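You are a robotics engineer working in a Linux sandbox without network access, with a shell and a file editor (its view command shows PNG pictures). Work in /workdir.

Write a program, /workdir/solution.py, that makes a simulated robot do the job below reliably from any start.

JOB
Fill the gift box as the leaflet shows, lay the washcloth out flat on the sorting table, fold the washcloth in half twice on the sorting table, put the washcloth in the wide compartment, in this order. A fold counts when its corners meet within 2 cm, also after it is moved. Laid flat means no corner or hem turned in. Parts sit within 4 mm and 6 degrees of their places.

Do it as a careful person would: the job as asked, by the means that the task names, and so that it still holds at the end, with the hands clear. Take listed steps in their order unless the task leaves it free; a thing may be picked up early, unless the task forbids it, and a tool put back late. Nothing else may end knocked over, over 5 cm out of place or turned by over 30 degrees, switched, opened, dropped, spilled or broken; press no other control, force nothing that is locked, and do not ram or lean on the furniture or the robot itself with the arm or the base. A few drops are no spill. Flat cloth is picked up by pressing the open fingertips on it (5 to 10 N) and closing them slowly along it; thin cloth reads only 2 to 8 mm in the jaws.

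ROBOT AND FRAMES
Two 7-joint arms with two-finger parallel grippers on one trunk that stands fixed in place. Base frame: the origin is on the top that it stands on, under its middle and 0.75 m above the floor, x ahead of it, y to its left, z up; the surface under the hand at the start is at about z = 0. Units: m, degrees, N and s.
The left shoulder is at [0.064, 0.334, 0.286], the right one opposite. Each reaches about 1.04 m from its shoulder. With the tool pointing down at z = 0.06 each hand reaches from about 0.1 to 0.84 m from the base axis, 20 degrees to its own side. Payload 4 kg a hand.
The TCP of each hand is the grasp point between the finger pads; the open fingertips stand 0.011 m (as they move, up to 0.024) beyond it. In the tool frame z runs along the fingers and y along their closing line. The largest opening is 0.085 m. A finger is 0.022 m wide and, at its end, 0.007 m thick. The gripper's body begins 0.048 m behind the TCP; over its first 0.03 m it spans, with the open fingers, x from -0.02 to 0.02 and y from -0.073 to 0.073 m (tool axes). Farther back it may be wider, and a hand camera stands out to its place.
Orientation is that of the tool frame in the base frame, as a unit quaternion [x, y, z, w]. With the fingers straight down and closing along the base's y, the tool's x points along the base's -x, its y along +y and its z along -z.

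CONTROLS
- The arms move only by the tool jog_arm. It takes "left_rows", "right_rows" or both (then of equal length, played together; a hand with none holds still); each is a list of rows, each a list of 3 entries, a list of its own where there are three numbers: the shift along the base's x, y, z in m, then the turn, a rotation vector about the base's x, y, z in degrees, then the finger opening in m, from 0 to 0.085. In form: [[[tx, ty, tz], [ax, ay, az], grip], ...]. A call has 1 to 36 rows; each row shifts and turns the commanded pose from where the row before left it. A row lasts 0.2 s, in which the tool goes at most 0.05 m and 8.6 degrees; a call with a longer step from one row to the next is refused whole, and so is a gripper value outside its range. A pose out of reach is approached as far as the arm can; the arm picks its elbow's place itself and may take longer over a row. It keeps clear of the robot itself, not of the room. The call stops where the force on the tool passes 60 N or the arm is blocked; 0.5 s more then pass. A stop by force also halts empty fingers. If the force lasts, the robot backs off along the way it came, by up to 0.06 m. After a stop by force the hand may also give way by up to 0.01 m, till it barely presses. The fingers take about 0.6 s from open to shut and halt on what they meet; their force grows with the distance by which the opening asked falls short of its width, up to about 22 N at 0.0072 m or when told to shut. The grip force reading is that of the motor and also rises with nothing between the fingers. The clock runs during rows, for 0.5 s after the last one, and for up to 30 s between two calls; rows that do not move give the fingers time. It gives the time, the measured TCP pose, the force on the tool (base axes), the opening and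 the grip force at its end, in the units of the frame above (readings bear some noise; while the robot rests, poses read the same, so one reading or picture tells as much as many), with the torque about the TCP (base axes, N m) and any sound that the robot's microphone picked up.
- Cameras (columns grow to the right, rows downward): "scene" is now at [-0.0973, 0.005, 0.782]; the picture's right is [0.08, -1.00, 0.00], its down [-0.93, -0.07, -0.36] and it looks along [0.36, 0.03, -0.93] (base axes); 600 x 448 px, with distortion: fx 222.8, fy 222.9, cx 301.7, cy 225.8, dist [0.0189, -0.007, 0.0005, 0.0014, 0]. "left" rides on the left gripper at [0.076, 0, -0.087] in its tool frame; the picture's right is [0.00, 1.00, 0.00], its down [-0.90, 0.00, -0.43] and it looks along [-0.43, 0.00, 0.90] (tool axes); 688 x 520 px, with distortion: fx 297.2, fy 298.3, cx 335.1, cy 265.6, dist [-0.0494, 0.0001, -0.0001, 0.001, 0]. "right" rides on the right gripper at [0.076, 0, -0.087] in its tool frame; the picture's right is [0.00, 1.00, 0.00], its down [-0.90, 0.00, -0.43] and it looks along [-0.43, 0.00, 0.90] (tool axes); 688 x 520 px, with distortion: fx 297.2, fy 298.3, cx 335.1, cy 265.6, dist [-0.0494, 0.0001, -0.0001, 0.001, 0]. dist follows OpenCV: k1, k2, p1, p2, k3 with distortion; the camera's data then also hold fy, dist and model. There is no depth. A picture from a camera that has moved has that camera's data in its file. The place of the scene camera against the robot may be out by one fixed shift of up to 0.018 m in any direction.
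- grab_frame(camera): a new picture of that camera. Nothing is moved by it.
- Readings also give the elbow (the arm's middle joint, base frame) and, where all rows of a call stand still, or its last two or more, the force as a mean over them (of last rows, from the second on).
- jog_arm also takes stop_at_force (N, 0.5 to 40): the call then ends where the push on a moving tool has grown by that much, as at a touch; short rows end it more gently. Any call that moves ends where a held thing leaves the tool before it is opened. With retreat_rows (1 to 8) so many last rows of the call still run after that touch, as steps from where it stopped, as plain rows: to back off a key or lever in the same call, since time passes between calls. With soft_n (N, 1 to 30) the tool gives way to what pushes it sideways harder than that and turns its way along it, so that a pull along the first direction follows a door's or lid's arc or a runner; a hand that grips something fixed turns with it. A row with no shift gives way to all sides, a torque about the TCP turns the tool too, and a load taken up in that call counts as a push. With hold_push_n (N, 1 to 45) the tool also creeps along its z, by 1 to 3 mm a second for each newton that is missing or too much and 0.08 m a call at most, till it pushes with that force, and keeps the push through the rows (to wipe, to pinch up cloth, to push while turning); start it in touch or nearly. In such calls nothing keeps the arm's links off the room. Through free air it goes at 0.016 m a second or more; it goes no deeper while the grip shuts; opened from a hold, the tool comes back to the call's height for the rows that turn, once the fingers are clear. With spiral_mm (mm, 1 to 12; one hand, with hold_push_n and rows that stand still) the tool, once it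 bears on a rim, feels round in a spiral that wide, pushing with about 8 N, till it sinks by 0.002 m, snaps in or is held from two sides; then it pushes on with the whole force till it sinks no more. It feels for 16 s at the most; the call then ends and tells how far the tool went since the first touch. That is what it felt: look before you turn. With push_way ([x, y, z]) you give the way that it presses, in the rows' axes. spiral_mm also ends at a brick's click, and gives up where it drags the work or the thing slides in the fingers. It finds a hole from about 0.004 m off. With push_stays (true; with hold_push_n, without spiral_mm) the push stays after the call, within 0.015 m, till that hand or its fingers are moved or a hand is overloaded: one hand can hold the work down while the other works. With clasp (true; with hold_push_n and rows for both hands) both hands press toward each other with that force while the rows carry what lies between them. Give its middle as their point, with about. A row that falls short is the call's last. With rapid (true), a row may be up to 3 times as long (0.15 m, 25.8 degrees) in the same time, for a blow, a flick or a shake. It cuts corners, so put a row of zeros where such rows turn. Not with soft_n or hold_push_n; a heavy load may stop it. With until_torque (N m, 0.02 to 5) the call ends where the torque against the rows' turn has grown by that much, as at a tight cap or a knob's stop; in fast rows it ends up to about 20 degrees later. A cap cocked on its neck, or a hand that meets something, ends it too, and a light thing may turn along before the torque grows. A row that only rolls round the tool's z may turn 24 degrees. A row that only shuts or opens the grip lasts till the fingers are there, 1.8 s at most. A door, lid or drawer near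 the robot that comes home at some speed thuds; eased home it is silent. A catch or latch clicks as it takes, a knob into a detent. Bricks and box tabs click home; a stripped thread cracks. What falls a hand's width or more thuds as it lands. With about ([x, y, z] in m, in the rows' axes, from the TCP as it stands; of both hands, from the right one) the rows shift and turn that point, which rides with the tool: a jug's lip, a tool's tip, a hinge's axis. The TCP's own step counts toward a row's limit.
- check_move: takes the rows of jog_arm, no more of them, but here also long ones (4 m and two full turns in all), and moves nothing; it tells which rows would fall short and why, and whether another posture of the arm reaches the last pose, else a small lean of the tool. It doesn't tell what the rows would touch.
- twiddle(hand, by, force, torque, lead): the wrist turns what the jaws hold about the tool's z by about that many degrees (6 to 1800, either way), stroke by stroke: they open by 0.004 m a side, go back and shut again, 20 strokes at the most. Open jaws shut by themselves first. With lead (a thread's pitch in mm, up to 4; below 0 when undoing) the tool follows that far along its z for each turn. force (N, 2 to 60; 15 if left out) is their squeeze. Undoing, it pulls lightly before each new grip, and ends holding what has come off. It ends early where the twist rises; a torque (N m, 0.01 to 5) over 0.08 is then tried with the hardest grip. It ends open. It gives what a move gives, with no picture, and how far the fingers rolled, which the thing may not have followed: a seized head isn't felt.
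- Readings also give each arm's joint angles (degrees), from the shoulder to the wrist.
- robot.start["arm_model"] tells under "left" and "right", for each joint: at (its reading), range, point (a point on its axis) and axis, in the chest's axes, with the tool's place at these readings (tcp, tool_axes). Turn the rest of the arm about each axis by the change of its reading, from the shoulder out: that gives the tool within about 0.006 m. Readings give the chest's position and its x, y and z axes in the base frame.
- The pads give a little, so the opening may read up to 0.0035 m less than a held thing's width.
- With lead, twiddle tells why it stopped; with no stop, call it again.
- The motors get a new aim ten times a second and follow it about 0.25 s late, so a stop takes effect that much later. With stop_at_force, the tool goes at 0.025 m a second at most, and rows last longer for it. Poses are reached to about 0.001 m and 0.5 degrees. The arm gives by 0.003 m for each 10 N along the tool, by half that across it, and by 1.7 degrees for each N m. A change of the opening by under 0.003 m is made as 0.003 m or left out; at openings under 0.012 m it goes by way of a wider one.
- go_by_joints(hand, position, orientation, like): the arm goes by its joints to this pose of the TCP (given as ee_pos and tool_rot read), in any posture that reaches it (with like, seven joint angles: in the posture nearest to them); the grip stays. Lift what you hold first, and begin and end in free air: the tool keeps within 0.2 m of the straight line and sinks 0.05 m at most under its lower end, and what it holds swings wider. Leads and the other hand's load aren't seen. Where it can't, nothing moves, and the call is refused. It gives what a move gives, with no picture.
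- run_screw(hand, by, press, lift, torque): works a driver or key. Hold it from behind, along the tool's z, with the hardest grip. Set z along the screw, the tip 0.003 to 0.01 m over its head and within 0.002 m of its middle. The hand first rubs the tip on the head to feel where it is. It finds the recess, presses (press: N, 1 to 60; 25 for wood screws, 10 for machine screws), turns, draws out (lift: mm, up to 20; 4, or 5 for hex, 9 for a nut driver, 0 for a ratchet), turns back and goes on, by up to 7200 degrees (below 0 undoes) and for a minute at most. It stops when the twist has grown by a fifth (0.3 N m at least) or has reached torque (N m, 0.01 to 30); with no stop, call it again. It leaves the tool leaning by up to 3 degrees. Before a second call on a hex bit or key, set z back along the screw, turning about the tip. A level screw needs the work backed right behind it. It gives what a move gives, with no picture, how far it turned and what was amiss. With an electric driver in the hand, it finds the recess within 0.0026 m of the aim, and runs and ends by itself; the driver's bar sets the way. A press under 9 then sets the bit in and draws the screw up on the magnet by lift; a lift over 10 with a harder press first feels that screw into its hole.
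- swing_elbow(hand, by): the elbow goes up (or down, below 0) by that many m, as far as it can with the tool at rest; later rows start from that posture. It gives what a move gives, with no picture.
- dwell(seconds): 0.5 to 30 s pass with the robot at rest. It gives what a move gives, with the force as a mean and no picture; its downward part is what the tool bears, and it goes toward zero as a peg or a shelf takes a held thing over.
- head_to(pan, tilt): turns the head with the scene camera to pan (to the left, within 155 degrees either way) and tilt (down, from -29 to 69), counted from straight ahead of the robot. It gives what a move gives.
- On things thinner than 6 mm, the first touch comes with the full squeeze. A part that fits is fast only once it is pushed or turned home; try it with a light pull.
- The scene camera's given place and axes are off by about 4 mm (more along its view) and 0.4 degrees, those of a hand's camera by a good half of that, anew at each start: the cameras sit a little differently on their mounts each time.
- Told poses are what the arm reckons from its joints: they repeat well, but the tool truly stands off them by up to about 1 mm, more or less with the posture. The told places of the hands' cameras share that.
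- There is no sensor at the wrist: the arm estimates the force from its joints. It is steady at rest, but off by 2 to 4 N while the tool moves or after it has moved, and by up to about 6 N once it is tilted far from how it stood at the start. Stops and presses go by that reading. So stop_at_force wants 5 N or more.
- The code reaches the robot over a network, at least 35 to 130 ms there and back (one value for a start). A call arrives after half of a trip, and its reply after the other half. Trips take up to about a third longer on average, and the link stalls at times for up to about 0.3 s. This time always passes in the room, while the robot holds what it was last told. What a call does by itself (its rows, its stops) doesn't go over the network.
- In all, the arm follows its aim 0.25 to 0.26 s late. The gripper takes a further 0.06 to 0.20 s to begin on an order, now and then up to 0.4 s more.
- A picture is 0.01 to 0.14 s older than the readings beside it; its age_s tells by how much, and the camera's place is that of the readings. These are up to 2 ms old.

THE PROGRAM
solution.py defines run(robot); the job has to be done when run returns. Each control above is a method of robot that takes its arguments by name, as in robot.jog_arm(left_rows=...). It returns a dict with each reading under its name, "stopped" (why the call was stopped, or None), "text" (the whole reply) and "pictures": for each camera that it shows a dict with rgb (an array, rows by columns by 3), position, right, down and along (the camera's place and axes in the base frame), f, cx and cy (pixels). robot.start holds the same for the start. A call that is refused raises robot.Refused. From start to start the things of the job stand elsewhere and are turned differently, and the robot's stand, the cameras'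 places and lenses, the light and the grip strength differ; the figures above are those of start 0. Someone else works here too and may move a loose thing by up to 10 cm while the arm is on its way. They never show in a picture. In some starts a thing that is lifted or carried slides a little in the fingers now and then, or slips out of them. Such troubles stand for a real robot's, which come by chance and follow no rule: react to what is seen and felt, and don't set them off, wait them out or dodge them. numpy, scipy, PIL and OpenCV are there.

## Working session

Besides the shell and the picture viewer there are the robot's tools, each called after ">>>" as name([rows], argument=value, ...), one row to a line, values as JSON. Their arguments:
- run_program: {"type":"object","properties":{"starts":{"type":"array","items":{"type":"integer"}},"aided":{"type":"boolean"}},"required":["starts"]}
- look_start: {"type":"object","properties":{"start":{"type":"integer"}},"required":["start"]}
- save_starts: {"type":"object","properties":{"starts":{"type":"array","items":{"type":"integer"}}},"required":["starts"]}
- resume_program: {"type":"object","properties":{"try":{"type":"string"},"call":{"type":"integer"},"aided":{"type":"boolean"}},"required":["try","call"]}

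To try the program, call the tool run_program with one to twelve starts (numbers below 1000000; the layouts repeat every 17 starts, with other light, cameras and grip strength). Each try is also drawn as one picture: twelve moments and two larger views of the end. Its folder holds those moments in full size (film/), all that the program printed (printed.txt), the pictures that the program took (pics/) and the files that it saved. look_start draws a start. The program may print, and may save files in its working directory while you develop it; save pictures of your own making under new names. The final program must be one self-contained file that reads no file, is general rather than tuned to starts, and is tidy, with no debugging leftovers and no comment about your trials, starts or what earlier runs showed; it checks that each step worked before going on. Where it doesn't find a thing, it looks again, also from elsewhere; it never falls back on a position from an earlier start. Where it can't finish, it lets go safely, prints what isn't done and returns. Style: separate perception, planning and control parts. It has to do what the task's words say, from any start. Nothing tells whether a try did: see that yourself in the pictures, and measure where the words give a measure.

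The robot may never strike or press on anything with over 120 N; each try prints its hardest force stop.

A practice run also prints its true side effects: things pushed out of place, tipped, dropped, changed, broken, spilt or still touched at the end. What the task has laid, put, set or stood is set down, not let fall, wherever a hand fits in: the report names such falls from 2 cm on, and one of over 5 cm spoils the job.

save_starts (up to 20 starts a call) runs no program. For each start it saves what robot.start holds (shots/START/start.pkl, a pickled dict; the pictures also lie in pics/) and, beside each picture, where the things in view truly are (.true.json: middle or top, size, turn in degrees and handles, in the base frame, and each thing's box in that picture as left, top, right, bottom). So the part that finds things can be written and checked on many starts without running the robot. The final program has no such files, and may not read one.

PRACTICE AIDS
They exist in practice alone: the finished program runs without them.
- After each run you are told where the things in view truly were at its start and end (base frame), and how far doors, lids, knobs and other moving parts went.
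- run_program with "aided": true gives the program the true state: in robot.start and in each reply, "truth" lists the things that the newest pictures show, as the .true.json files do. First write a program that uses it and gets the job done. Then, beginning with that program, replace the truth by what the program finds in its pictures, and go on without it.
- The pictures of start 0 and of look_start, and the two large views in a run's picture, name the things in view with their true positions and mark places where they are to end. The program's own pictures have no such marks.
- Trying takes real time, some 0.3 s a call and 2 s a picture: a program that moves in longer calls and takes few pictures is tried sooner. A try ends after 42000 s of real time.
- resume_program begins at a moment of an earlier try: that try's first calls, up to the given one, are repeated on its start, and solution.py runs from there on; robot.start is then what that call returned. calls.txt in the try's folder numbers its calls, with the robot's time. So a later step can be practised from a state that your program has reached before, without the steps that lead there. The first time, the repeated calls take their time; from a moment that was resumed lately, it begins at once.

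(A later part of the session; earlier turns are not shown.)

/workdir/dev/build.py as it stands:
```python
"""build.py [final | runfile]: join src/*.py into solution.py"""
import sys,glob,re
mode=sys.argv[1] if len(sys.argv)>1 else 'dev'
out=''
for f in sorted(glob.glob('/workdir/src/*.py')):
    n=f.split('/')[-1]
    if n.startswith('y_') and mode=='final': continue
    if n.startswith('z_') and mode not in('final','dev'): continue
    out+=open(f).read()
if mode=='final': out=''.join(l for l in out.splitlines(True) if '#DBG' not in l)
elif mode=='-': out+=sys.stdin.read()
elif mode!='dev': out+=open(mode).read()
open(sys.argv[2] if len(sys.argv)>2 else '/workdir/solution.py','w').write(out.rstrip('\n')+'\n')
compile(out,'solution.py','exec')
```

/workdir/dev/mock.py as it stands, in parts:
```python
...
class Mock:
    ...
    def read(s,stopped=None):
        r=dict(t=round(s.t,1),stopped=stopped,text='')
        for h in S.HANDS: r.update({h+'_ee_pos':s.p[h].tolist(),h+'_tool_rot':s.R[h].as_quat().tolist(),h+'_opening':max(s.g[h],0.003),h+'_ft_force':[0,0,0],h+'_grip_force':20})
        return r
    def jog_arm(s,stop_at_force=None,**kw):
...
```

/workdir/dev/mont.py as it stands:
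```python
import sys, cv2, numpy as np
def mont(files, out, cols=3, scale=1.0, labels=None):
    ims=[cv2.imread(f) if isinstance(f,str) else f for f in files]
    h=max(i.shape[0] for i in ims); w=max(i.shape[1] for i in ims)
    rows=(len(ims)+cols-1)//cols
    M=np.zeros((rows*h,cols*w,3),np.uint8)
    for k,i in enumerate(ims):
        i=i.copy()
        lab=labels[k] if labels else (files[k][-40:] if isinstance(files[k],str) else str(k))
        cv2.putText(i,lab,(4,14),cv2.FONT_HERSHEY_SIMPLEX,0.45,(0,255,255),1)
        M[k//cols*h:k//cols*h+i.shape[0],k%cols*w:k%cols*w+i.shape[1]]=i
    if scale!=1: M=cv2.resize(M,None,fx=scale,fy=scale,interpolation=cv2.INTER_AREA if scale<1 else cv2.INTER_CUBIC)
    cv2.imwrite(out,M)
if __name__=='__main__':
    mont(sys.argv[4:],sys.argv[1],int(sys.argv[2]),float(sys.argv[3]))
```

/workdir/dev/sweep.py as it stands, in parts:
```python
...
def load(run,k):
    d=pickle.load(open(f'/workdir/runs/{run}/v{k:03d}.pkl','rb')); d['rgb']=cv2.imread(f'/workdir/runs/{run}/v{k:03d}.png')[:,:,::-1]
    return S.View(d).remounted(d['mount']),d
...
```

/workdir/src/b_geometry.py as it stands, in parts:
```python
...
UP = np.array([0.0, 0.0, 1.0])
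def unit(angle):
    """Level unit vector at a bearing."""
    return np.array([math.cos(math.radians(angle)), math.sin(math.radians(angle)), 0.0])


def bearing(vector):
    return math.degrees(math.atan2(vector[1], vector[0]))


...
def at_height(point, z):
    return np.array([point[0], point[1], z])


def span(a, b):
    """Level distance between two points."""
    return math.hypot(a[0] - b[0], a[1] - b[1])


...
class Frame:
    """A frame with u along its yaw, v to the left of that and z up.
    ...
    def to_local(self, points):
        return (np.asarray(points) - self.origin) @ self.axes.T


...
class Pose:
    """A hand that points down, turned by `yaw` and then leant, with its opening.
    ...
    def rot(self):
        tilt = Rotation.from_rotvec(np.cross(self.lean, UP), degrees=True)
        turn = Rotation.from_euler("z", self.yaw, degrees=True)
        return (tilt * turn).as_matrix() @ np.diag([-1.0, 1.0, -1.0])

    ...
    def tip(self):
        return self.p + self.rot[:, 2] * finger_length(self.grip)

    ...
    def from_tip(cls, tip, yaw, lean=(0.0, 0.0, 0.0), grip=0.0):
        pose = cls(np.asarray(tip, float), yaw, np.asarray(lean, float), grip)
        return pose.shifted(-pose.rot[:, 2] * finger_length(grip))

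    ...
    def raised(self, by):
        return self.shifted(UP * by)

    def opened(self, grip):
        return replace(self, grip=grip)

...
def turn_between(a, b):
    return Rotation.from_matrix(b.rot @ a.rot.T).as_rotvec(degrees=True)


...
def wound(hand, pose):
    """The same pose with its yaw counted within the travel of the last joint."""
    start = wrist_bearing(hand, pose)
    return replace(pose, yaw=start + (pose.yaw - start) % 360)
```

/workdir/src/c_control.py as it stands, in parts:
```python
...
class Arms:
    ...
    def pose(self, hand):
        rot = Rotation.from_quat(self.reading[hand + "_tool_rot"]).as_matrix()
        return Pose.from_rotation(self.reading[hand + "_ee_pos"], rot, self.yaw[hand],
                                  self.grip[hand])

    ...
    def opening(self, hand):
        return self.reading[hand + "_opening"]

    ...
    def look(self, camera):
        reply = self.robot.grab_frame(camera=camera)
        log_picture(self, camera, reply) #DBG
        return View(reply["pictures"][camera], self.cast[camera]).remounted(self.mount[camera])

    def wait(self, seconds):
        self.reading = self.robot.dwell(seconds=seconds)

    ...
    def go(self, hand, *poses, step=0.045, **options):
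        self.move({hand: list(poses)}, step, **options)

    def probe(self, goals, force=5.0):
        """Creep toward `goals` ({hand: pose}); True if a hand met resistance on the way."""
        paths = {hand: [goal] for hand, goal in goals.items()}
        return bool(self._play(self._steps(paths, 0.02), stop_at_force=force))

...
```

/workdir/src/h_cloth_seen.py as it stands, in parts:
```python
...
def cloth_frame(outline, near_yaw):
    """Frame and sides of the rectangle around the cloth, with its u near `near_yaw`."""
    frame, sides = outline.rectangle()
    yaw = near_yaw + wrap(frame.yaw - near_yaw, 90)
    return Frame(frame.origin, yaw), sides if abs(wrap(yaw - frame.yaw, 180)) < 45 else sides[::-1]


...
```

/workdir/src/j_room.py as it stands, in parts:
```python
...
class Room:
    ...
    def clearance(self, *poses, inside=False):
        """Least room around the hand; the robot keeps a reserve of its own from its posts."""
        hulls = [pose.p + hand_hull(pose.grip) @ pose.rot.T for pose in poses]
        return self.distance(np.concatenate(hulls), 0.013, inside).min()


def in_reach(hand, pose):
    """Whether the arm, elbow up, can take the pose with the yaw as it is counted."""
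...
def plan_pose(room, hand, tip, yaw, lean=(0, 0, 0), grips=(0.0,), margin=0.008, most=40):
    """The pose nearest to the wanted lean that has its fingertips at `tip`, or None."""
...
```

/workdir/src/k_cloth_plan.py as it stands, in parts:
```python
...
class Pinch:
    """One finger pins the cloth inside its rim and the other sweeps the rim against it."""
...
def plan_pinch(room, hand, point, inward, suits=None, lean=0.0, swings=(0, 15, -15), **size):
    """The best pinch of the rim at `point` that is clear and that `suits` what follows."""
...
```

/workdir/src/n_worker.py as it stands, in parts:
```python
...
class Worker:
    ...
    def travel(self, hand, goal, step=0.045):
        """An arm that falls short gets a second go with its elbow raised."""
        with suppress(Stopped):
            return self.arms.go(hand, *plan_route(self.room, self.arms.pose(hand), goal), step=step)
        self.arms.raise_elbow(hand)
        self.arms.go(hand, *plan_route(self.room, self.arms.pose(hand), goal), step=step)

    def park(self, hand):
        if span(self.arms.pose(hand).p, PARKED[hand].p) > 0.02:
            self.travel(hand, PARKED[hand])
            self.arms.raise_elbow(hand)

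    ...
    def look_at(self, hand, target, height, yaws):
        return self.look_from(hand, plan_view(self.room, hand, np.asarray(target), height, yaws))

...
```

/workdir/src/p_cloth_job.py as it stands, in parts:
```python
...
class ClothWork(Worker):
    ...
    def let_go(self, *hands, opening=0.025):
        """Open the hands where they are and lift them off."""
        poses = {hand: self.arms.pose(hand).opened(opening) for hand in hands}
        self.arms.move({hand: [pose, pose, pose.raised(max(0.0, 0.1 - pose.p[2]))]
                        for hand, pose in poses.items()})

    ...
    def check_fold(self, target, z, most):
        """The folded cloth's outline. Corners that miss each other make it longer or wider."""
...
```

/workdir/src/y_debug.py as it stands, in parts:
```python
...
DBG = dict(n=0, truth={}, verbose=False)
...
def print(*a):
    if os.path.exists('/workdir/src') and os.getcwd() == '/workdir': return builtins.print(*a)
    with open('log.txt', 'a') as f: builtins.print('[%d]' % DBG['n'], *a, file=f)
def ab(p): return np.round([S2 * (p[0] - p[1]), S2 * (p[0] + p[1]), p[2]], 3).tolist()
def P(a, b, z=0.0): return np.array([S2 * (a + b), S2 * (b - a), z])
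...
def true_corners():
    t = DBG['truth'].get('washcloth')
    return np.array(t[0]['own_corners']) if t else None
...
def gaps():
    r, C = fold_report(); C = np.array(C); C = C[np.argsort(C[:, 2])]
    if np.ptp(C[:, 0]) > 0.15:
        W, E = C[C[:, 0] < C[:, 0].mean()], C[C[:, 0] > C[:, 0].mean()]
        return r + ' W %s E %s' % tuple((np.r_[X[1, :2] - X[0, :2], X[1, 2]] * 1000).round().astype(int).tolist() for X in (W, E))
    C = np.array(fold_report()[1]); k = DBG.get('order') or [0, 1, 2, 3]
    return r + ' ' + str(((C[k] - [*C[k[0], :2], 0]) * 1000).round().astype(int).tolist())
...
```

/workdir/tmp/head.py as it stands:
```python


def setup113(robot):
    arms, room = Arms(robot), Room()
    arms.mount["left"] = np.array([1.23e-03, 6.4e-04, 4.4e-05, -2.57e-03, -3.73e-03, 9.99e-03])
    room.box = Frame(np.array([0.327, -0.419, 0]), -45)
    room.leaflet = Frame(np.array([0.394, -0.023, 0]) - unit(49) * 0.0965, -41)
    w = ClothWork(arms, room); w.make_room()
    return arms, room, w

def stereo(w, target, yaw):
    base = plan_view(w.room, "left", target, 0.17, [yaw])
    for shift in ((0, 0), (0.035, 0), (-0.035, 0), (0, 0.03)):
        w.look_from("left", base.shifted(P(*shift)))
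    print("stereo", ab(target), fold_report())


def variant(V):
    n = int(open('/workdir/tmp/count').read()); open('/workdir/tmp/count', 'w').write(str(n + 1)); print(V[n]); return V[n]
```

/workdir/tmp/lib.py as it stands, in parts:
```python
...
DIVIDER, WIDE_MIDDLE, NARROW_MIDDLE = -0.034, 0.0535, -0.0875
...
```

```bash
cd /workdir && for R in $(ls -d runs/*_start* | tail -2); do tail -n +3 $R/log.txt | cut -c1-200; done
```

```text
[0] {}
[2]    aim [0.107, 0.111, 0.004] [0.107, 0.111, 0.004]
[2]   pinched left z 0.0052 op 0.0023 gf 44.5 lean [0. 0. 0.] c0:26mm
[3]    aim [0.364, 0.142, 0.004] [0.368, 0.145, 0.004]
[3]   pinched right z 0.0044 op 0.0027 gf 44.8 lean [ 0. -0.  0.] c3:20mm
[4]    lower left [0.091, -0.035, 0.004] expected [0.085, -0.04, 0.0] flaw 0.2 c1:3mm
[5]    lower right [0.355, -0.007, 0.004] expected [0.348, -0.021, 0.0] flaw 0.2 c2:4mm
[6]    late left ([0.002, 0.002, 0.0], 'flaw 0.5', 'c1:2mm') c1:3mm
[7]    late right ([0.0, -0.001, 0.0], 'flaw 0.2', 'c2:4mm') c2:4mm
[7]   F [array([ 0.1, -1.4, -0.5]), array([2.4, 1.3, 2.8])] [array([0., 0., 0.]), array([-10.,   0.,   0.])]
[8]   FOLD rect [0.277  0.1323] area 0.0350 gap3d 0.027 xy 0.019 top 0.022 W [-5, -3, 15] E [-19, 2, 22]
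[9]   pinched left z 0.0057 op 0.0062 gf 23.2 lean [-7.  7.  0.] c3:65mm
[10]    lower left [0.19, -0.029, 0.004] expected [0.184, -0.026, 0.0] flaw 0.3 c0:8mm
[11]    late left ([0.004, -0.001, 0.0], 'flaw 0.5', 'c0:3mm') c0:8mm
[11]   F [-1.  -1.   3.7]
[12]   FOLD rect [0.1436 0.133 ] area 0.0178 gap3d 0.028 xy 0.015 top 0.033 [[0, 0, 4], [-6, -3, 9], [-15, -1, 10], [-5, 1, 32]]
[13]   pinched left z 0.0141 op 0.009 gf 37.4 lean [ 15. -13.   0.] c1:64mm
[13]   room -0.0014516312493096234
[14]   STOWED gap3d 0.028 xy 0.025 top 0.047 [[0, 0, 13], [-19, -1, 13], [-25, 4, 14], [-15, 3, 37]]
[0] {'z1': 0.018, 'z2': 0.03, 'd1': 0.022, 'r1': 0.022, 'd2': 0.024, 'r2': 0.034, 'z3': 0.028}
[2]    aim [0.107, 0.111, 0.004] [0.099, 0.112, 0.004]
[2]   pinched left z 0.0049 op 0.0027 gf 7.2 lean [0. 0. 0.] c0:15mm
[3]    aim [0.364, 0.142, 0.004] [0.364, 0.142, 0.004]
[3]   pinched right z 0.0039 op 0.0035 gf 13.2 lean [ 0. -0.  0.] c3:19mm
[4]    lower left [0.105, -0.05, 0.004] expected [0.085, -0.04, 0.0] flaw 0.2 c1:3mm
[5]    lower right [0.368, -0.022, 0.004] expected [0.348, -0.021, 0.0] flaw 0.2 c2:4mm
[6]    late left ([0.003, 0.002, 0.0], 'flaw 1.1', 'c1:1mm') c1:3mm
[7]    late right ([0.0, -0.002, 0.0], 'flaw 0.2', 'c2:4mm') c2:4mm
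[7]   F [array([-0.8, -0.2, -0.3]), array([ 0.2, -0.1,  0.7])] [array([0., 0., 0.]), array([-10.,   0.,   0.])]
[8]   FOLD rect [0.2757 0.1326] area 0.0347 gap3d 0.026 xy 0.015 top 0.024 W [4, -4, 15] E [-11, 10, 24]
[9]   pinched left z 0.0056 op 0.0059 gf 17.4 lean [-8.  6.  0.] c3:57mm
[10]    lower left [0.206, -0.038, 0.004] expected [0.199, -0.04, 0.0] flaw 0.4 c1:3mm
[11]    late left ([0.004, -0.0, -0.0], 'flaw 0.4', 'c1:2mm') c1:3mm
[11]   F [ 0.4  0.  -0.8]
[12]   FOLD rect [0.1413 0.137 ] area 0.0180 gap3d 0.029 xy 0.018 top 0.036 [[0, 0, 6], [4, -3, 12], [-11, 7, 7], [2, 0, 32]]
[13]   pinched left z 0.0141 op 0.0082 gf 35.1 lean [ 15. -13.   0.] c2:68mm
[13]   room -0.001476528225571927
[14]   STOWED gap3d 0.028 xy 0.022 top 0.044 [[0, 0, 15], [-5, 3, 21], [-18, 13, 15], [-6, 5, 39]]
```

```bash
cd /workdir && cat > tmp/r2.py <<'EOF'

def trial(w, hand, k, lean0, lean1, depth, force=8.0, n=5):
    arms = w.arms
    arms.look(hand); C = true_corners(); c = C[k]; inward = bearing(C.mean(0) - c)
    pinch = plan_pinch(w.room, hand, at_height(c, 0), inward, lean=lean0, depth=depth, opening=depth + 0.01)
    if pinch is None: return print("no plan", k)
    w.travel(hand, pinch.pose(pinch.opening, 0.03))
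    arms.probe({hand: pinch.pose(pinch.opening, -0.008)})
    ops = [*np.linspace(pinch.opening, 0.014, n), 0.0, 0.0]
    ls = np.r_[np.linspace(0, 1, n) ** 2 * 0.8, 1, 1] * (lean1 - lean0)
    poses = [replace(pinch, lean=pinch.lean + unit(pinch.inward) * l).pose(o) for o, l in zip(ops, ls)]
    rows = [[((b.tip - a.tip) + (a.rot[:, 2] - b.rot[:, 2]) * 0.023).tolist(), turn_between(a, b).tolist(), float(b.grip)] for a, b in zip(poses[:1] * 2 + poses, poses[:1] + poses)]
    arms.reading = arms.robot.jog_arm(**{hand + "_rows": rows}, hold_push_n=force); arms.grip[hand] = 0.0
    arms.look(hand); c1 = true_corners()[k]; now = arms.pose(hand); op = arms.opening(hand)
    loc = (c1 - now.tip) @ now.rot
    arms.go(hand, now.raised(0.02), now.raised(0.04)); arms.look(hand); up = arms.opening(hand); z_up = true_corners()[k][2]
    arms.go(hand, now.raised(0.012), now.raised(0.012).opened(0.03), now.raised(0.012).opened(0.03), now.raised(0.07).opened(0.03))
    arms.look(hand); c2 = true_corners()[k]
    print("c%d lean %d..%d d %.3f: z0 %.3f; in pinch z %.3f along finger %.3f op %.4f/%.4f zup %.3f; after z %.3f moved %.3f" % (k, lean0, lean1, depth, c[2], c1[2], -loc[2], op, up, z_up, c2[2], span(c2, c)))

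def run(robot):
    arms, room, w = setup113(robot); w.park("right")
    for k, l0, l1, d in ((2, 8, 8, 0.028), (2, 8, 24, 0.028), (2, 0, 0, 0.028), (2, 8, 24, 0.028), (3, 8, 8, 0.028), (3, 8, 24, 0.028), (3, 14, 14, 0.028), (3, 8, 8, 0.02), (1, 8, 8, 0.028), (0, 8, 8, 0.028), (0, 0, 0, 0.028)):
        try: trial(w, "left", k, l0, l1, d)
        except Failed as e: print(k, e)
EOF
cat tmp/head.py tmp/r2.py | python3 dev/build.py -
```

```text
(no output)
```

>>> resume_program(try="046_start113", call=96, aided=true)

```text
start 113: the program ran to its end; ended at 302 s after 76 calls; force stops 0; side effects: none; picture: runs/056_start113/film.png
truly, at the start (base frame, m): long strip middle [0.566, -0.481, 0.028], turned -45.0 degrees; short strip middle [0.495, -0.552, 0.028], turned -45.0 degrees; short strip middle [0.53, -0.516, 0.028], turned -45.0 degrees; pink jar middle [0.453, -0.598, 0.04], turned -7.0 degrees; yellow jar middle [0.453, -0.704, 0.04], turned -57.0 degrees; green jar middle [0.4, -0.544, 0.04], turned -32.0 degrees; purple jar middle [0.346, -0.598, 0.04], turned -107.0 degrees; orange jar middle [0.525, -0.655, 0.04], turned -140.0 degrees; blue jar middle [0.4, -0.651, 0.04], turned -82.0 degrees; washcloth middle [0.112, -0.118, 0.021], its own corners [[0.148, -0.15, 0.003], [0.105, -0.043, 0.007], [0.041, -0.136, 0.032], [0.122, -0.224, 0.003]], 28% lying open; sorting table top [0.362, -0.189, 0.0], turned -45.0 degrees; wide compartment top [0.365, -0.381, 0.01], turned -45.0 degrees; gift leaflet middle [0.394, -0.023, 0.133], turned -41.0 degrees; gift box middle [0.327, -0.419, 0.031], turned -45.0 degrees
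truly, at the end (base frame, m): long strip middle [0.566, -0.481, 0.028], turned -45.0 degrees; short strip middle [0.495, -0.552, 0.028], turned -45.0 degrees; short strip middle [0.53, -0.516, 0.028], turned -45.0 degrees; pink jar middle [0.453, -0.598, 0.04], turned -7.0 degrees; yellow jar middle [0.453, -0.704, 0.04], turned -57.0 degrees; green jar middle [0.4, -0.544, 0.04], turned -32.0 degrees; purple jar middle [0.346, -0.598, 0.04], turned -107.0 degrees; orange jar middle [0.525, -0.655, 0.04], turned -140.0 degrees; blue jar middle [0.4, -0.651, 0.04], turned -82.0 degrees; washcloth middle [0.178, -0.178, 0.003], its own corners [[0.158, 0.005, 0.012], [-0.003, -0.196, 0.015], [0.199, -0.367, 0.003], [0.362, -0.157, 0.009]], 100% lying open; sorting table top [0.362, -0.189, 0.0], turned -45.0 degrees; wide compartment top [0.365, -0.381, 0.01], turned -45.0 degrees; gift leaflet middle [0.394, -0.023, 0.133], turned -41.0 degrees; left drawer of the table middle [0.027, -0.1, -0.095], slid to 0.0 (shut 0.0, open 0.31); gift board middle [0.407, -0.499, 0.01], turned -45.0 degrees; gift box middle [0.327, -0.419, 0.031], turned -45.0 degrees
truly, parts that move: left drawer of the table slides from 0 (shut) to 310 (open) mm: 0 at the start, 0 to 0 on the way, 0 at the end; right drawer of the table slides from 0 (shut) to 310 (open) mm: 0 at the start, 0 to 0 on the way, 0 at the end
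```

```bash
cd /workdir && for R in $(ls -d runs/*_start* | tail -1); do tail -n +3 $R/log.txt | cut -c1-200; done
```

```text
[1] no plan 2
[2] no plan 2
[3]    jog left t 204.1 [0.391, -0.118, 0.042] goal [0.392, -0.118, 0.015] yaw 171/171 F [ 0.3 -1.  -0.2] op 0.0378 the left arm fell short
[3]      ['left hand out of reach, approached as far as the arm can: row 1 (row 1: the arm would meet the other arm; short by 0.008 m and 0.0 degrees)']
[6] c2 lean 0..0 d 0.028: z0 0.003; in pinch z 0.003 along finger -0.014 op 0.0378/0.0000 zup 0.003; after z 0.003 moved 0.000
[7] no plan 2
[11] c3 lean 8..8 d 0.028: z0 0.003; in pinch z 0.006 along finger 0.004 op 0.0043/0.0043 zup 0.041; after z 0.007 moved 0.005
[15] c3 lean 8..24 d 0.028: z0 0.007; in pinch z 0.007 along finger 0.005 op 0.0027/0.0027 zup 0.045; after z 0.005 moved 0.004
[19] c3 lean 14..14 d 0.028: z0 0.005; in pinch z 0.004 along finger 0.001 op 0.0027/0.0027 zup 0.041; after z 0.006 moved 0.002
[23] c3 lean 8..8 d 0.020: z0 0.006; in pinch z 0.004 along finger 0.001 op 0.0039/0.0039 zup 0.039; after z 0.009 moved 0.003
[27] c1 lean 8..8 d 0.028: z0 0.007; in pinch z 0.016 along finger 0.013 op 0.0023/0.0023 zup 0.050; after z 0.015 moved 0.003
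[31] c0 lean 8..8 d 0.028: z0 0.010; in pinch z 0.017 along finger 0.014 op 0.0023/0.0023 zup 0.054; after z 0.009 moved 0.002
[35] c0 lean 0..0 d 0.028: z0 0.009; in pinch z 0.012 along finger 0.009 op 0.0027/0.0027 zup 0.048; after z 0.012 moved 0.001
```

```bash
cd /workdir && cat > tmp/r3.py <<'EOF'

def run(robot):
    arms, room, w = setup113(robot); w.park("right")
    stereo(w, P(0.31, 0.05), 45)
    def rep(t): arms.look("left"); print(t, gaps())
    arms.wait(20); rep("waited")
    def tipat(inside, z):
        return wound("left", Pose.from_tip(P(0.36, 0.008, z) + unit(90) * inside, 90 + 90))
    for secs in (0.5, 15):
        w.travel("left", tipat(0.012, 0.04)); arms.probe({"left": tipat(0.012, -0.005)}, force=8.0); z = arms.pose("left").tip[2]
        arms.wait(secs); rep("pressing z %.4f" % z); arms.go("left", tipat(0.012, 0.02), tipat(0.012, 0.06)); rep("pressed %s" % secs)
    for z in (0.011, 0.008):
        w.travel("left", tipat(0.045, 0.04)); arms.go("left", tipat(0.045, z), step=0.01)
        arms.go("left", tipat(-0.005, z), tipat(-0.012, 0.004), tipat(-0.025, 0.004), step=0.006); arms.go("left", tipat(-0.025, 0.06)); rep("ironed %s" % z)
EOF
cat tmp/head.py tmp/r3.py | python3 dev/build.py -
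```

```text
(no output)
```

>>> resume_program(try="046_start113", call=114, aided=true)

```text
start 113: the program ran to its end; ended at 304 s after 32 calls; force stops 0; side effects: none; picture: runs/057_start113/film.png
truly, at the start (base frame, m): long strip middle [0.566, -0.481, 0.028], turned -45.0 degrees; short strip middle [0.495, -0.552, 0.028], turned -45.0 degrees; short strip middle [0.53, -0.516, 0.028], turned -45.0 degrees; pink jar middle [0.453, -0.598, 0.04], turned -7.0 degrees; yellow jar middle [0.453, -0.704, 0.04], turned -57.0 degrees; green jar middle [0.4, -0.544, 0.04], turned -32.0 degrees; purple jar middle [0.346, -0.598, 0.04], turned -107.0 degrees; orange jar middle [0.525, -0.655, 0.04], turned -140.0 degrees; blue jar middle [0.4, -0.651, 0.04], turned -82.0 degrees; washcloth middle [0.112, -0.118, 0.021], its own corners [[0.148, -0.15, 0.003], [0.105, -0.043, 0.007], [0.041, -0.136, 0.032], [0.122, -0.224, 0.003]], 28% lying open; sorting table top [0.362, -0.189, 0.0], turned -45.0 degrees; wide compartment top [0.365, -0.381, 0.01], turned -45.0 degrees; gift leaflet middle [0.394, -0.023, 0.133], turned -41.0 degrees; gift box middle [0.327, -0.419, 0.031], turned -45.0 degrees
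truly, at the end (base frame, m): long strip middle [0.566, -0.481, 0.028], turned -45.0 degrees; short strip middle [0.495, -0.552, 0.028], turned -45.0 degrees; short strip middle [0.53, -0.516, 0.028], turned -45.0 degrees; pink jar middle [0.453, -0.598, 0.04], turned -7.0 degrees; yellow jar middle [0.453, -0.704, 0.04], turned -57.0 degrees; green jar middle [0.4, -0.544, 0.04], turned -32.0 degrees; purple jar middle [0.346, -0.598, 0.04], turned -107.0 degrees; orange jar middle [0.525, -0.655, 0.04], turned -140.0 degrees; blue jar middle [0.4, -0.651, 0.04], turned -82.0 degrees; washcloth middle [0.214, -0.206, 0.007], its own corners [[0.08, -0.14, 0.014], [0.085, -0.144, 0.007], [0.258, -0.346, 0.003], [0.246, -0.347, 0.014]], 50% lying open; sorting table top [0.362, -0.189, 0.0], turned -45.0 degrees; wide compartment top [0.365, -0.381, 0.01], turned -45.0 degrees; gift box middle [0.327, -0.419, 0.031], turned -45.0 degrees; gift leaflet middle [0.394, -0.023, 0.133], turned -41.0 degrees; gift board middle [0.407, -0.499, 0.01], turned -45.0 degrees; left drawer of the table middle [0.027, -0.1, -0.095], slid to 0.0 (shut 0.0, open 0.31)
truly, parts that move: left drawer of the table slides from 0 (shut) to 310 (open) mm: 0 at the start, 0 to 0 on the way, 0 at the end
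```

```bash
cd /workdir && R=$(ls -d runs/*_start* | tail -1); tail -n +3 $R/log.txt | cut -c1-200; python3 dev/sweep.py ${R#runs/} 1 4 0.30 0.06 tmp/a.png | tail -n +1 | cut -c1-100 | sed -n '1p;5,14p'; python3 dev/mont.py tmp/m.jpg 3 0.7 tmp/a.png $R/v001.png $R/v007.png
```

```text
[4] stereo [0.31, 0.05, 0.0] ('gap3d 0.022 xy 0.015 top 0.020', [[0.095, -0.023, 0.014], [0.101, -0.019, 0.007], [0.368, 0.01, 0.003], [0.354, 0.006, 0.02]])
[5] waited gap3d 0.022 xy 0.015 top 0.020 W [-6, -4, 14] E [-14, -4, 20]
[6] pressing z 0.0066 gap3d 0.016 xy 0.013 top 0.019 W [-7, -3, 14] E [-12, -6, 10]
[7] pressed 0.5 gap3d 0.019 xy 0.014 top 0.019 W [-7, -3, 14] E [-12, -7, 16]
[8] pressing z 0.0065 gap3d 0.016 xy 0.014 top 0.019 W [-7, -3, 14] E [-12, -7, 10]
[9] pressed 15 gap3d 0.019 xy 0.014 top 0.019 W [-7, -3, 14] E [-13, -6, 16]
[10] ironed 0.011 gap3d 0.018 xy 0.013 top 0.019 W [-6, -3, 14] E [-10, -8, 15]
[11] ironed 0.008 gap3d 0.016 xy 0.012 top 0.019 W [-6, 0, 14] E [-8, -9, 14]
[190 200 210 220 230 240 250 260 270 280 290 300 310 320 330 340 350 360 370 380 390 400]
125 [11 11 11 11 11 11 12 14 15 15 16 17 18 19 21 23 24 22  4  5  2  0]
110 [17 16 17 17 17 17 18 17 16 16 16 16 16 16 17 18 18 17  0 -1  3  1]
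95 [13 14 13 13 14 13 13 12 12 11 12 12 11 11 11 13 13 12  3  4  1  2]
80 [10 11 11 11 11 11 11 10 10 10 11 11 11 11 11 12 14 13  3  3  3  6]
65 [10 10 11 11 10 10 10 11 10 10 11 11 11 10 11 12 13 13  5  3  2  2]
50 [11 11 11 11 11 11 10 10 10 10 10 11 11 12 12 13 14 14  8  5  3  3]
35 [11 10 10 10 10 10 10 11 10 10 11 11 11 12 13 13 15 14  9  0  4  2]
20 [10 10 10 11 11 11 12 12 12 12 12 12 13 12 12 13 15 14  8  2  1  1]
5 [12 12 12 12 12 13 13 13 13 14 14 13 13 15 33 14 20 18  6 18 -1 -4]
-10 [17 22 16 20 19 17 15 15 11  6  6  1 -1  2 27  1 -4  3  3 -1  3 -3]
```

View /workdir/tmp/m.jpg

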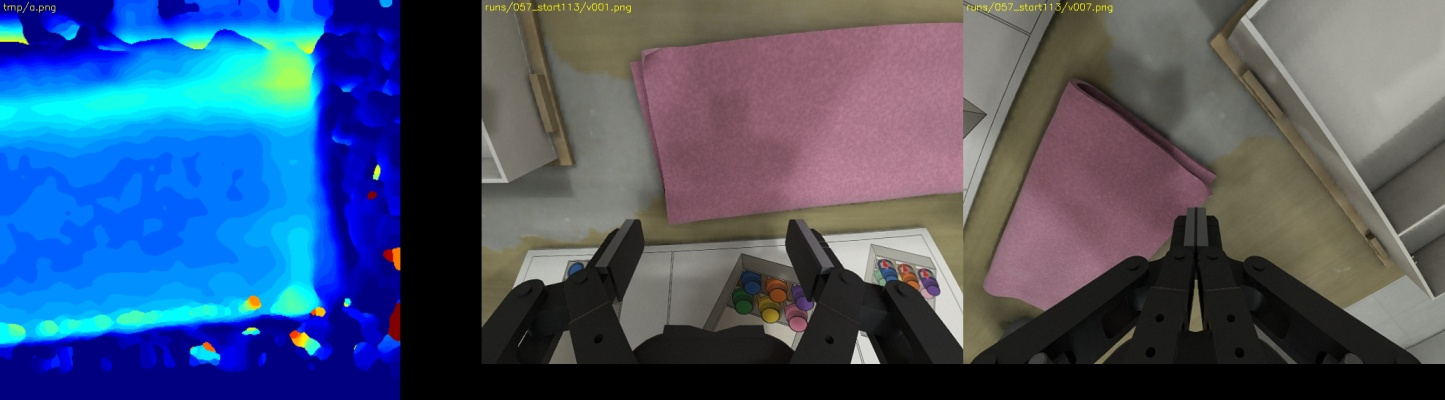

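```bash
cd /workdir && python3 - <<'EOF'
import pickle
for k in range(1,12):
    d=pickle.load(open(f'runs/046_start113/v{k:03d}.pkl','rb'))
    if d['camera']=='right' and d['mount'].any(): print(d['mount'].round(5).tolist()); m=d['mount'].round(5).tolist(); break
s=open('tmp/head.py').read()
s=s.replace('    room.box = Frame(np.array([0.327',f'    arms.mount["right"] = np.array({m})\n    room.box = Frame(np.array([0.327')
open('tmp/head.py','w').write(s)
EOF
cat > tmp/f2.py <<'EOF'

def stow_spine(w, outline, V):
    arms, room, box = w.arms, w.room, w.room.box
    pad, sides = cloth_frame(outline, w.strip.yaw); w.park("left")
    inward = pad.yaw + 180
    pinch = Pinch(pad.at(sides[0] / 2, V["a3"]), inward, pad.yaw + 90, unit(inward) * V["l3"], depth=V["d3"], opening=V["d3"] + 0.014, height=0.05)
    pinch.yaw = wound("right", pinch.pose(0)).yaw
    print("room", room.clearance(pinch.pose(pinch.opening, 0.012)), in_reach("right", pinch.pose(0, 0.012)))
    pinch = w.pinch("right", pinch, corner=False)
    arms.look("right"); print("pinched", gaps())
    start = pinch.pose(0).tip; yaw = pinch.yaw + box.yaw - pad.yaw
    def at(tip, yaw, lean): return plan_pose(room, "right", tip, yaw, lean, margin=-1)
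    arms.go("right", *[at(start + unit(pad.yaw) * u + UP * z, pinch.yaw, pinch.lean) for u, z in ((0, 0.05), (0, 0.11), (0.03, 0.19))], step=0.02)
    arms.look("right"); print("up", arms.opening("right"), gaps(), ab(arms.pose("right").tip))
    lean = -unit(box.yaw) * V["l4"]
    poses = [at(box.at(u, WIDE_MIDDLE + V["a3"], z), yaw, lean) for u, z in V["path"]]
    print("room", [round(room.clearance(p, inside=True), 3) for p in poses], round(room.clearance(poses[-1].opened(0.04), inside=True), 3))
    arms.go("right", *poses[:2], step=0.025)
    arms.look("right"); print("in", gaps(), np.round(box.to_local(true_corners()), 3).tolist())
    arms.go("right", *poses[2:], step=0.012)
    arms.look("right"); print("down", gaps())
    w.let_go("right", opening=0.04)
    w.look_at("right", box.at(0, WIDE_MIDDLE), 0.25, (45, 135, 225))
    print("  STOWED", gaps(), np.round(box.to_local(true_corners()[0]), 3).tolist())
EOF
cat > tmp/r4.py <<'EOF'

BASE = dict(d3=0.045, l3=15, l4=20, a3=0.0, path=[(-0.03, 0.19), (-0.03, 0.135), (-0.005, 0.11), (0.02, 0.075), (0.035, 0.04)])
def run(robot):
    arms, room, w = setup113(robot); DBG['order'] = [1, 0, 3, 2]
    V = BASE | variant([{}, dict(d3=0.035, l3=8)])
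    stow_spine(w, w.check_fold(w.strip.at(0.05, 0.065), 0.02, (0.165, 0.165)), V)
EOF
echo 0 > tmp/count; cat tmp/head.py tmp/f2.py tmp/r4.py | python3 dev/build.py -
```

```text
[0.00389, -0.00154, -0.00395, -0.00251, -0.00958, 0.01088]
```

>>> resume_program(try="046_start113", call=125, aided=true)

```text
start 113: the program ran to its end; ended at 275 s after 18 calls; force stops 0; side effects: none; picture: runs/058_start113/film.png
truly, at the start (base frame, m): long strip middle [0.566, -0.481, 0.028], turned -45.0 degrees; short strip middle [0.495, -0.552, 0.028], turned -45.0 degrees; short strip middle [0.53, -0.516, 0.028], turned -45.0 degrees; pink jar middle [0.453, -0.598, 0.04], turned -7.0 degrees; yellow jar middle [0.453, -0.704, 0.04], turned -57.0 degrees; green jar middle [0.4, -0.544, 0.04], turned -32.0 degrees; purple jar middle [0.346, -0.598, 0.04], turned -107.0 degrees; orange jar middle [0.525, -0.655, 0.04], turned -140.0 degrees; blue jar middle [0.4, -0.651, 0.04], turned -82.0 degrees; washcloth middle [0.112, -0.118, 0.021], its own corners [[0.148, -0.15, 0.003], [0.105, -0.043, 0.007], [0.041, -0.136, 0.032], [0.122, -0.224, 0.003]], 28% lying open; sorting table top [0.362, -0.189, 0.0], turned -45.0 degrees; wide compartment top [0.365, -0.381, 0.01], turned -45.0 degrees; gift leaflet middle [0.394, -0.023, 0.133], turned -41.0 degrees; gift box middle [0.327, -0.419, 0.031], turned -45.0 degrees
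truly, at the end (base frame, m): long strip middle [0.566, -0.481, 0.028], turned -45.0 degrees; short strip middle [0.495, -0.552, 0.028], turned -45.0 degrees; short strip middle [0.53, -0.516, 0.028], turned -45.0 degrees; pink jar middle [0.453, -0.598, 0.04], turned -7.0 degrees; green jar middle [0.4, -0.544, 0.04], turned -32.0 degrees; purple jar middle [0.346, -0.598, 0.04], turned -107.0 degrees; orange jar middle [0.525, -0.655, 0.04], turned -140.0 degrees; blue jar middle [0.4, -0.651, 0.04], turned -82.0 degrees; washcloth middle [0.388, -0.401, 0.027], its own corners [[0.302, -0.416, 0.018], [0.316, -0.419, 0.014], [0.306, -0.417, 0.041], [0.298, -0.402, 0.013]], 24% lying open; sorting table top [0.362, -0.189, 0.0], turned -45.0 degrees; wide compartment top [0.365, -0.381, 0.01], turned -45.0 degrees; gift box middle [0.327, -0.419, 0.031], turned -45.0 degrees; gift board middle [0.407, -0.499, 0.01], turned -45.0 degrees; gift leaflet middle [0.394, -0.023, 0.133], turned -41.0 degrees
truly, parts that move: left drawer of the table slides from 0 (shut) to 310 (open) mm: 0 at the start, 0 to 0 on the way, 0 at the end
```

```bash
cd /workdir && R=$(ls -d runs/*_start* | tail -1); tail -n +3 $R/log.txt | cut -c1-220; python3 dev/mont.py tmp/m.jpg 5 0.5 $R/v00[3-7].png
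```

```text
[0] {}
[1]   FOLD rect [0.143  0.1346] area 0.0180 gap3d 0.028 xy 0.017 top 0.035 [[0, 0, 4], [-5, -3, 9], [-17, -3, 9], [-6, 2, 31]]
[1] room 0.03406774340215529 True
[2]   pinched right z 0.0098 op 0.0094 gf 44.3 lean [-11.  10.   0.] c1:104mm
[3] pinched gap3d 0.029 xy 0.017 top 0.041 [[0, 0, 3], [-5, -3, 8], [-17, -1, 8], [-5, 2, 31]]
[4] up 0.009 gap3d 0.055 xy 0.047 top 0.217 [[0, 0, 79], [-22, -11, 86], [-27, -3, 79], [-46, -11, 108]] [0.316, 0.054, 0.188]
[4] room [np.float64(0.145), np.float64(0.095), np.float64(0.091), np.float64(0.053), np.float64(0.016)] 0.009
[5] in gap3d 0.055 xy 0.045 top 0.164 [[0, 0, 25], [-20, -12, 33], [-25, -3, 26], [-43, -14, 56]] [[-0.03, -0.011, 0.033], [-0.009, 0.001, 0.025], [-0.052, -0.013, 0.056], [-0.035, -0.002, 0.026]]
[6] down gap3d 0.032 xy 0.025 top 0.069 [[0, 0, 14], [-12, -8, 17], [-25, -1, 13], [-9, -5, 41]]
[7]   STOWED gap3d 0.032 xy 0.025 top 0.065 [[0, 0, 14], [-12, -8, 18], [-25, -1, 13], [-9, -5, 41]] [-0.02, -0.016, 0.018]
```

View /workdir/tmp/m.jpg

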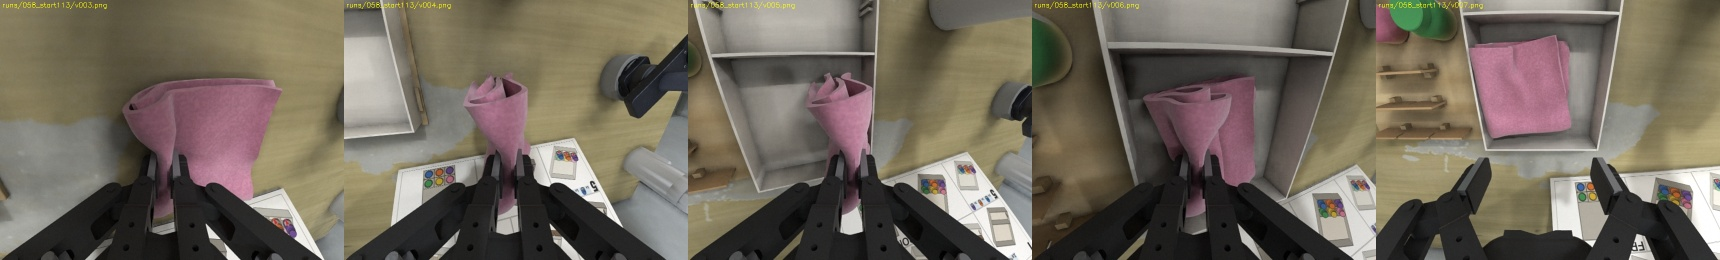

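```bash
cd /workdir && python3 - <<'EOF'
s=open('tmp/f2.py').read()
s=s.replace('for u, z in ((0, 0.05), (0, 0.11), (0.03, 0.19))]','for u, z in V["lift"]]')
s=s.replace('''    arms.go("right", *poses[:2], step=0.025)''','''    arms.go("right", *poses[:V["n"]], step=0.02)''').replace('*poses[2:], step=0.012','*poses[V["n"]:], step=0.012')
open('tmp/f2.py','w').write(s)
EOF
cat > tmp/r4.py <<'EOF'

BASE = dict(d3=0.045, l3=15, l4=15, a3=0.0, lift=((0, 0.04), (0.01, 0.08)), n=3, path=[(-0.10, 0.105), (-0.05, 0.1), (-0.01, 0.07), (0.025, 0.045), (0.042, 0.035)])
def run(robot):
    arms, room, w = setup113(robot); DBG['order'] = [1, 0, 3, 2]
    V = BASE | variant([{}, dict(lift=((0, 0.05), (0, 0.11), (0.03, 0.17)), n=3, path=[(-0.1, 0.165), (-0.07, 0.15), (-0.055, 0.125), (-0.02, 0.095), (0.015, 0.06), (0.042, 0.035)])])
    stow_spine(w, w.check_fold(w.strip.at(0.05, 0.065), 0.02, (0.165, 0.165)), V)
EOF
echo 0 > tmp/count; cat tmp/head.py tmp/f2.py tmp/r4.py | python3 dev/build.py -
```

```text
(no output)
```

>>> resume_program(try="046_start113", call=125, aided=true)

```text
start 113: the program ran to its end; ended at 273 s after 18 calls; force stops 0; side effects: none; picture: runs/059_start113/film.png
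truly, at the start (base frame, m): long strip middle [0.566, -0.481, 0.028], turned -45.0 degrees; short strip middle [0.495, -0.552, 0.028], turned -45.0 degrees; short strip middle [0.53, -0.516, 0.028], turned -45.0 degrees; pink jar middle [0.453, -0.598, 0.04], turned -7.0 degrees; yellow jar middle [0.453, -0.704, 0.04], turned -57.0 degrees; green jar middle [0.4, -0.544, 0.04], turned -32.0 degrees; purple jar middle [0.346, -0.598, 0.04], turned -107.0 degrees; orange jar middle [0.525, -0.655, 0.04], turned -140.0 degrees; blue jar middle [0.4, -0.651, 0.04], turned -82.0 degrees; washcloth middle [0.112, -0.118, 0.021], its own corners [[0.148, -0.15, 0.003], [0.105, -0.043, 0.007], [0.041, -0.136, 0.032], [0.122, -0.224, 0.003]], 28% lying open; sorting table top [0.362, -0.189, 0.0], turned -45.0 degrees; wide compartment top [0.365, -0.381, 0.01], turned -45.0 degrees; gift leaflet middle [0.394, -0.023, 0.133], turned -41.0 degrees; gift box middle [0.327, -0.419, 0.031], turned -45.0 degrees
truly, at the end (base frame, m): long strip middle [0.566, -0.481, 0.028], turned -45.0 degrees; short strip middle [0.495, -0.552, 0.028], turned -45.0 degrees; short strip middle [0.53, -0.516, 0.028], turned -45.0 degrees; pink jar middle [0.453, -0.598, 0.04], turned -8.0 degrees; yellow jar middle [0.453, -0.704, 0.04], turned -58.0 degrees; green jar middle [0.4, -0.544, 0.04], turned -33.0 degrees; purple jar middle [0.346, -0.598, 0.04], turned -107.0 degrees; orange jar middle [0.525, -0.655, 0.04], turned -140.0 degrees; blue jar middle [0.4, -0.651, 0.04], turned -83.0 degrees; washcloth middle [0.369, -0.391, 0.023], its own corners [[0.28, -0.396, 0.019], [0.286, -0.4, 0.014], [0.284, -0.394, 0.041], [0.274, -0.382, 0.02]], 27% lying open; sorting table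 top [0.362, -0.189, 0.0], turned -45.0 degrees; wide compartment top [0.365, -0.381, 0.01], turned -45.0 degrees; gift box middle [0.327, -0.419, 0.031], turned -45.0 degrees; gift board middle [0.407, -0.499, 0.01], turned -45.0 degrees; gift leaflet middle [0.394, -0.023, 0.133], turned -41.0 degrees
truly, parts that move: left drawer of the table slides from 0 (shut) to 310 (open) mm: 0 at the start, 0 to 0 on the way, 0 at the end
```

>>> resume_program(try="046_start113", call=125, aided=true)

```text
start 113: the program ran to its end; ended at 275 s after 18 calls; force stops 0; side effects: none; picture: runs/060_start113/film.png
truly, at the start (base frame, m): long strip middle [0.566, -0.481, 0.028], turned -45.0 degrees; short strip middle [0.495, -0.552, 0.028], turned -45.0 degrees; short strip middle [0.53, -0.516, 0.028], turned -45.0 degrees; pink jar middle [0.453, -0.598, 0.04], turned -7.0 degrees; yellow jar middle [0.453, -0.704, 0.04], turned -57.0 degrees; green jar middle [0.4, -0.544, 0.04], turned -32.0 degrees; purple jar middle [0.346, -0.598, 0.04], turned -107.0 degrees; orange jar middle [0.525, -0.655, 0.04], turned -140.0 degrees; blue jar middle [0.4, -0.651, 0.04], turned -82.0 degrees; washcloth middle [0.112, -0.118, 0.021], its own corners [[0.148, -0.15, 0.003], [0.105, -0.043, 0.007], [0.041, -0.136, 0.032], [0.122, -0.224, 0.003]], 28% lying open; sorting table top [0.362, -0.189, 0.0], turned -45.0 degrees; wide compartment top [0.365, -0.381, 0.01], turned -45.0 degrees; gift leaflet middle [0.394, -0.023, 0.133], turned -41.0 degrees; gift box middle [0.327, -0.419, 0.031], turned -45.0 degrees
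truly, at the end (base frame, m): long strip middle [0.566, -0.481, 0.028], turned -45.0 degrees; short strip middle [0.495, -0.552, 0.028], turned -45.0 degrees; short strip middle [0.53, -0.516, 0.028], turned -45.0 degrees; pink jar middle [0.453, -0.598, 0.04], turned -8.0 degrees; green jar middle [0.4, -0.544, 0.04], turned -33.0 degrees; purple jar middle [0.346, -0.598, 0.04], turned -107.0 degrees; orange jar middle [0.525, -0.655, 0.04], turned -140.0 degrees; blue jar middle [0.4, -0.651, 0.04], turned -83.0 degrees; washcloth middle [0.37, -0.39, 0.023], its own corners [[0.281, -0.396, 0.02], [0.287, -0.399, 0.014], [0.283, -0.394, 0.04], [0.276, -0.382, 0.017]], 27% lying open; sorting table top [0.362, -0.189, 0.0], turned -45.0 degrees; wide compartment top [0.365, -0.381, 0.01], turned -45.0 degrees; gift box middle [0.327, -0.419, 0.031], turned -45.0 degrees; gift board middle [0.407, -0.499, 0.01], turned -45.0 degrees; gift leaflet middle [0.394, -0.023, 0.133], turned -41.0 degrees
truly, parts that move: left drawer of the table slides from 0 (shut) to 310 (open) mm: 0 at the start, 0 to 0 on the way, 0 at the end
```

```bash
cd /workdir && F=""; for R in $(ls -d runs/*_start* | tail -2); do tail -n +7 $R/log.txt | sed 's/np.float64//g' | cut -c1-200; F="$F $R/v00[4-7].png"; done; python3 dev/mont.py tmp/m.jpg 4 0.5 $F
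```

```text
[3] pinched gap3d 0.029 xy 0.017 top 0.042 [[0, 0, 3], [-5, -2, 8], [-17, -1, 8], [-5, 2, 31]]
[4] up 0.009 gap3d 0.027 xy 0.019 top 0.106 [[0, 0, 3], [-7, -4, 7], [-19, -3, 6], [-12, -1, 27]] [0.296, 0.056, 0.077]
[4] room [(0.047), (0.054), (0.058), (0.03), (0.012)] 0.006
[5] in gap3d 0.034 xy 0.017 top 0.099 [[0, 0, 15], [-7, -1, 21], [-16, 5, 43], [-6, 3, 48]] [[-0.075, -0.017, 0.021], [-0.068, -0.016, 0.015], [-0.074, -0.013, 0.048], [-0.083, -0.011, 0.043]]
[6] down gap3d 0.028 xy 0.021 top 0.064 [[0, 0, 14], [-7, 0, 19], [-20, 5, 20], [-8, 4, 41]]
[7]   STOWED gap3d 0.028 xy 0.022 top 0.044 [[0, 0, 14], [-7, -1, 19], [-21, 5, 20], [-6, 3, 41]] [-0.049, -0.017, 0.019]
[3] pinched gap3d 0.028 xy 0.016 top 0.042 [[0, 0, 4], [-5, -2, 8], [-16, -1, 8], [-5, 2, 31]]
[4] up 0.009 gap3d 0.055 xy 0.047 top 0.196 [[0, 0, 59], [-21, -8, 65], [-27, 0, 59], [-46, -9, 87]] [0.316, 0.054, 0.168]
[4] room [(0.107), (0.095), (0.075), (0.072), (0.048), (0.012)] 0.006
[5] in gap3d 0.032 xy 0.017 top 0.153 [[0, 0, 41], [-5, -2, 44], [-10, 7, 35], [-17, 1, 66]] [[-0.11, -0.016, 0.044], [-0.105, -0.014, 0.041], [-0.122, -0.013, 0.066], [-0.115, -0.007, 0.035]]
[6] down gap3d 0.026 xy 0.019 top 0.065 [[0, 0, 15], [-6, -2, 20], [-19, 3, 17], [-7, 1, 40]]
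[7]   STOWED gap3d 0.027 xy 0.020 top 0.046 [[0, 0, 14], [-6, -2, 20], [-20, 4, 17], [-6, 1, 40]] [-0.049, -0.016, 0.02]
```

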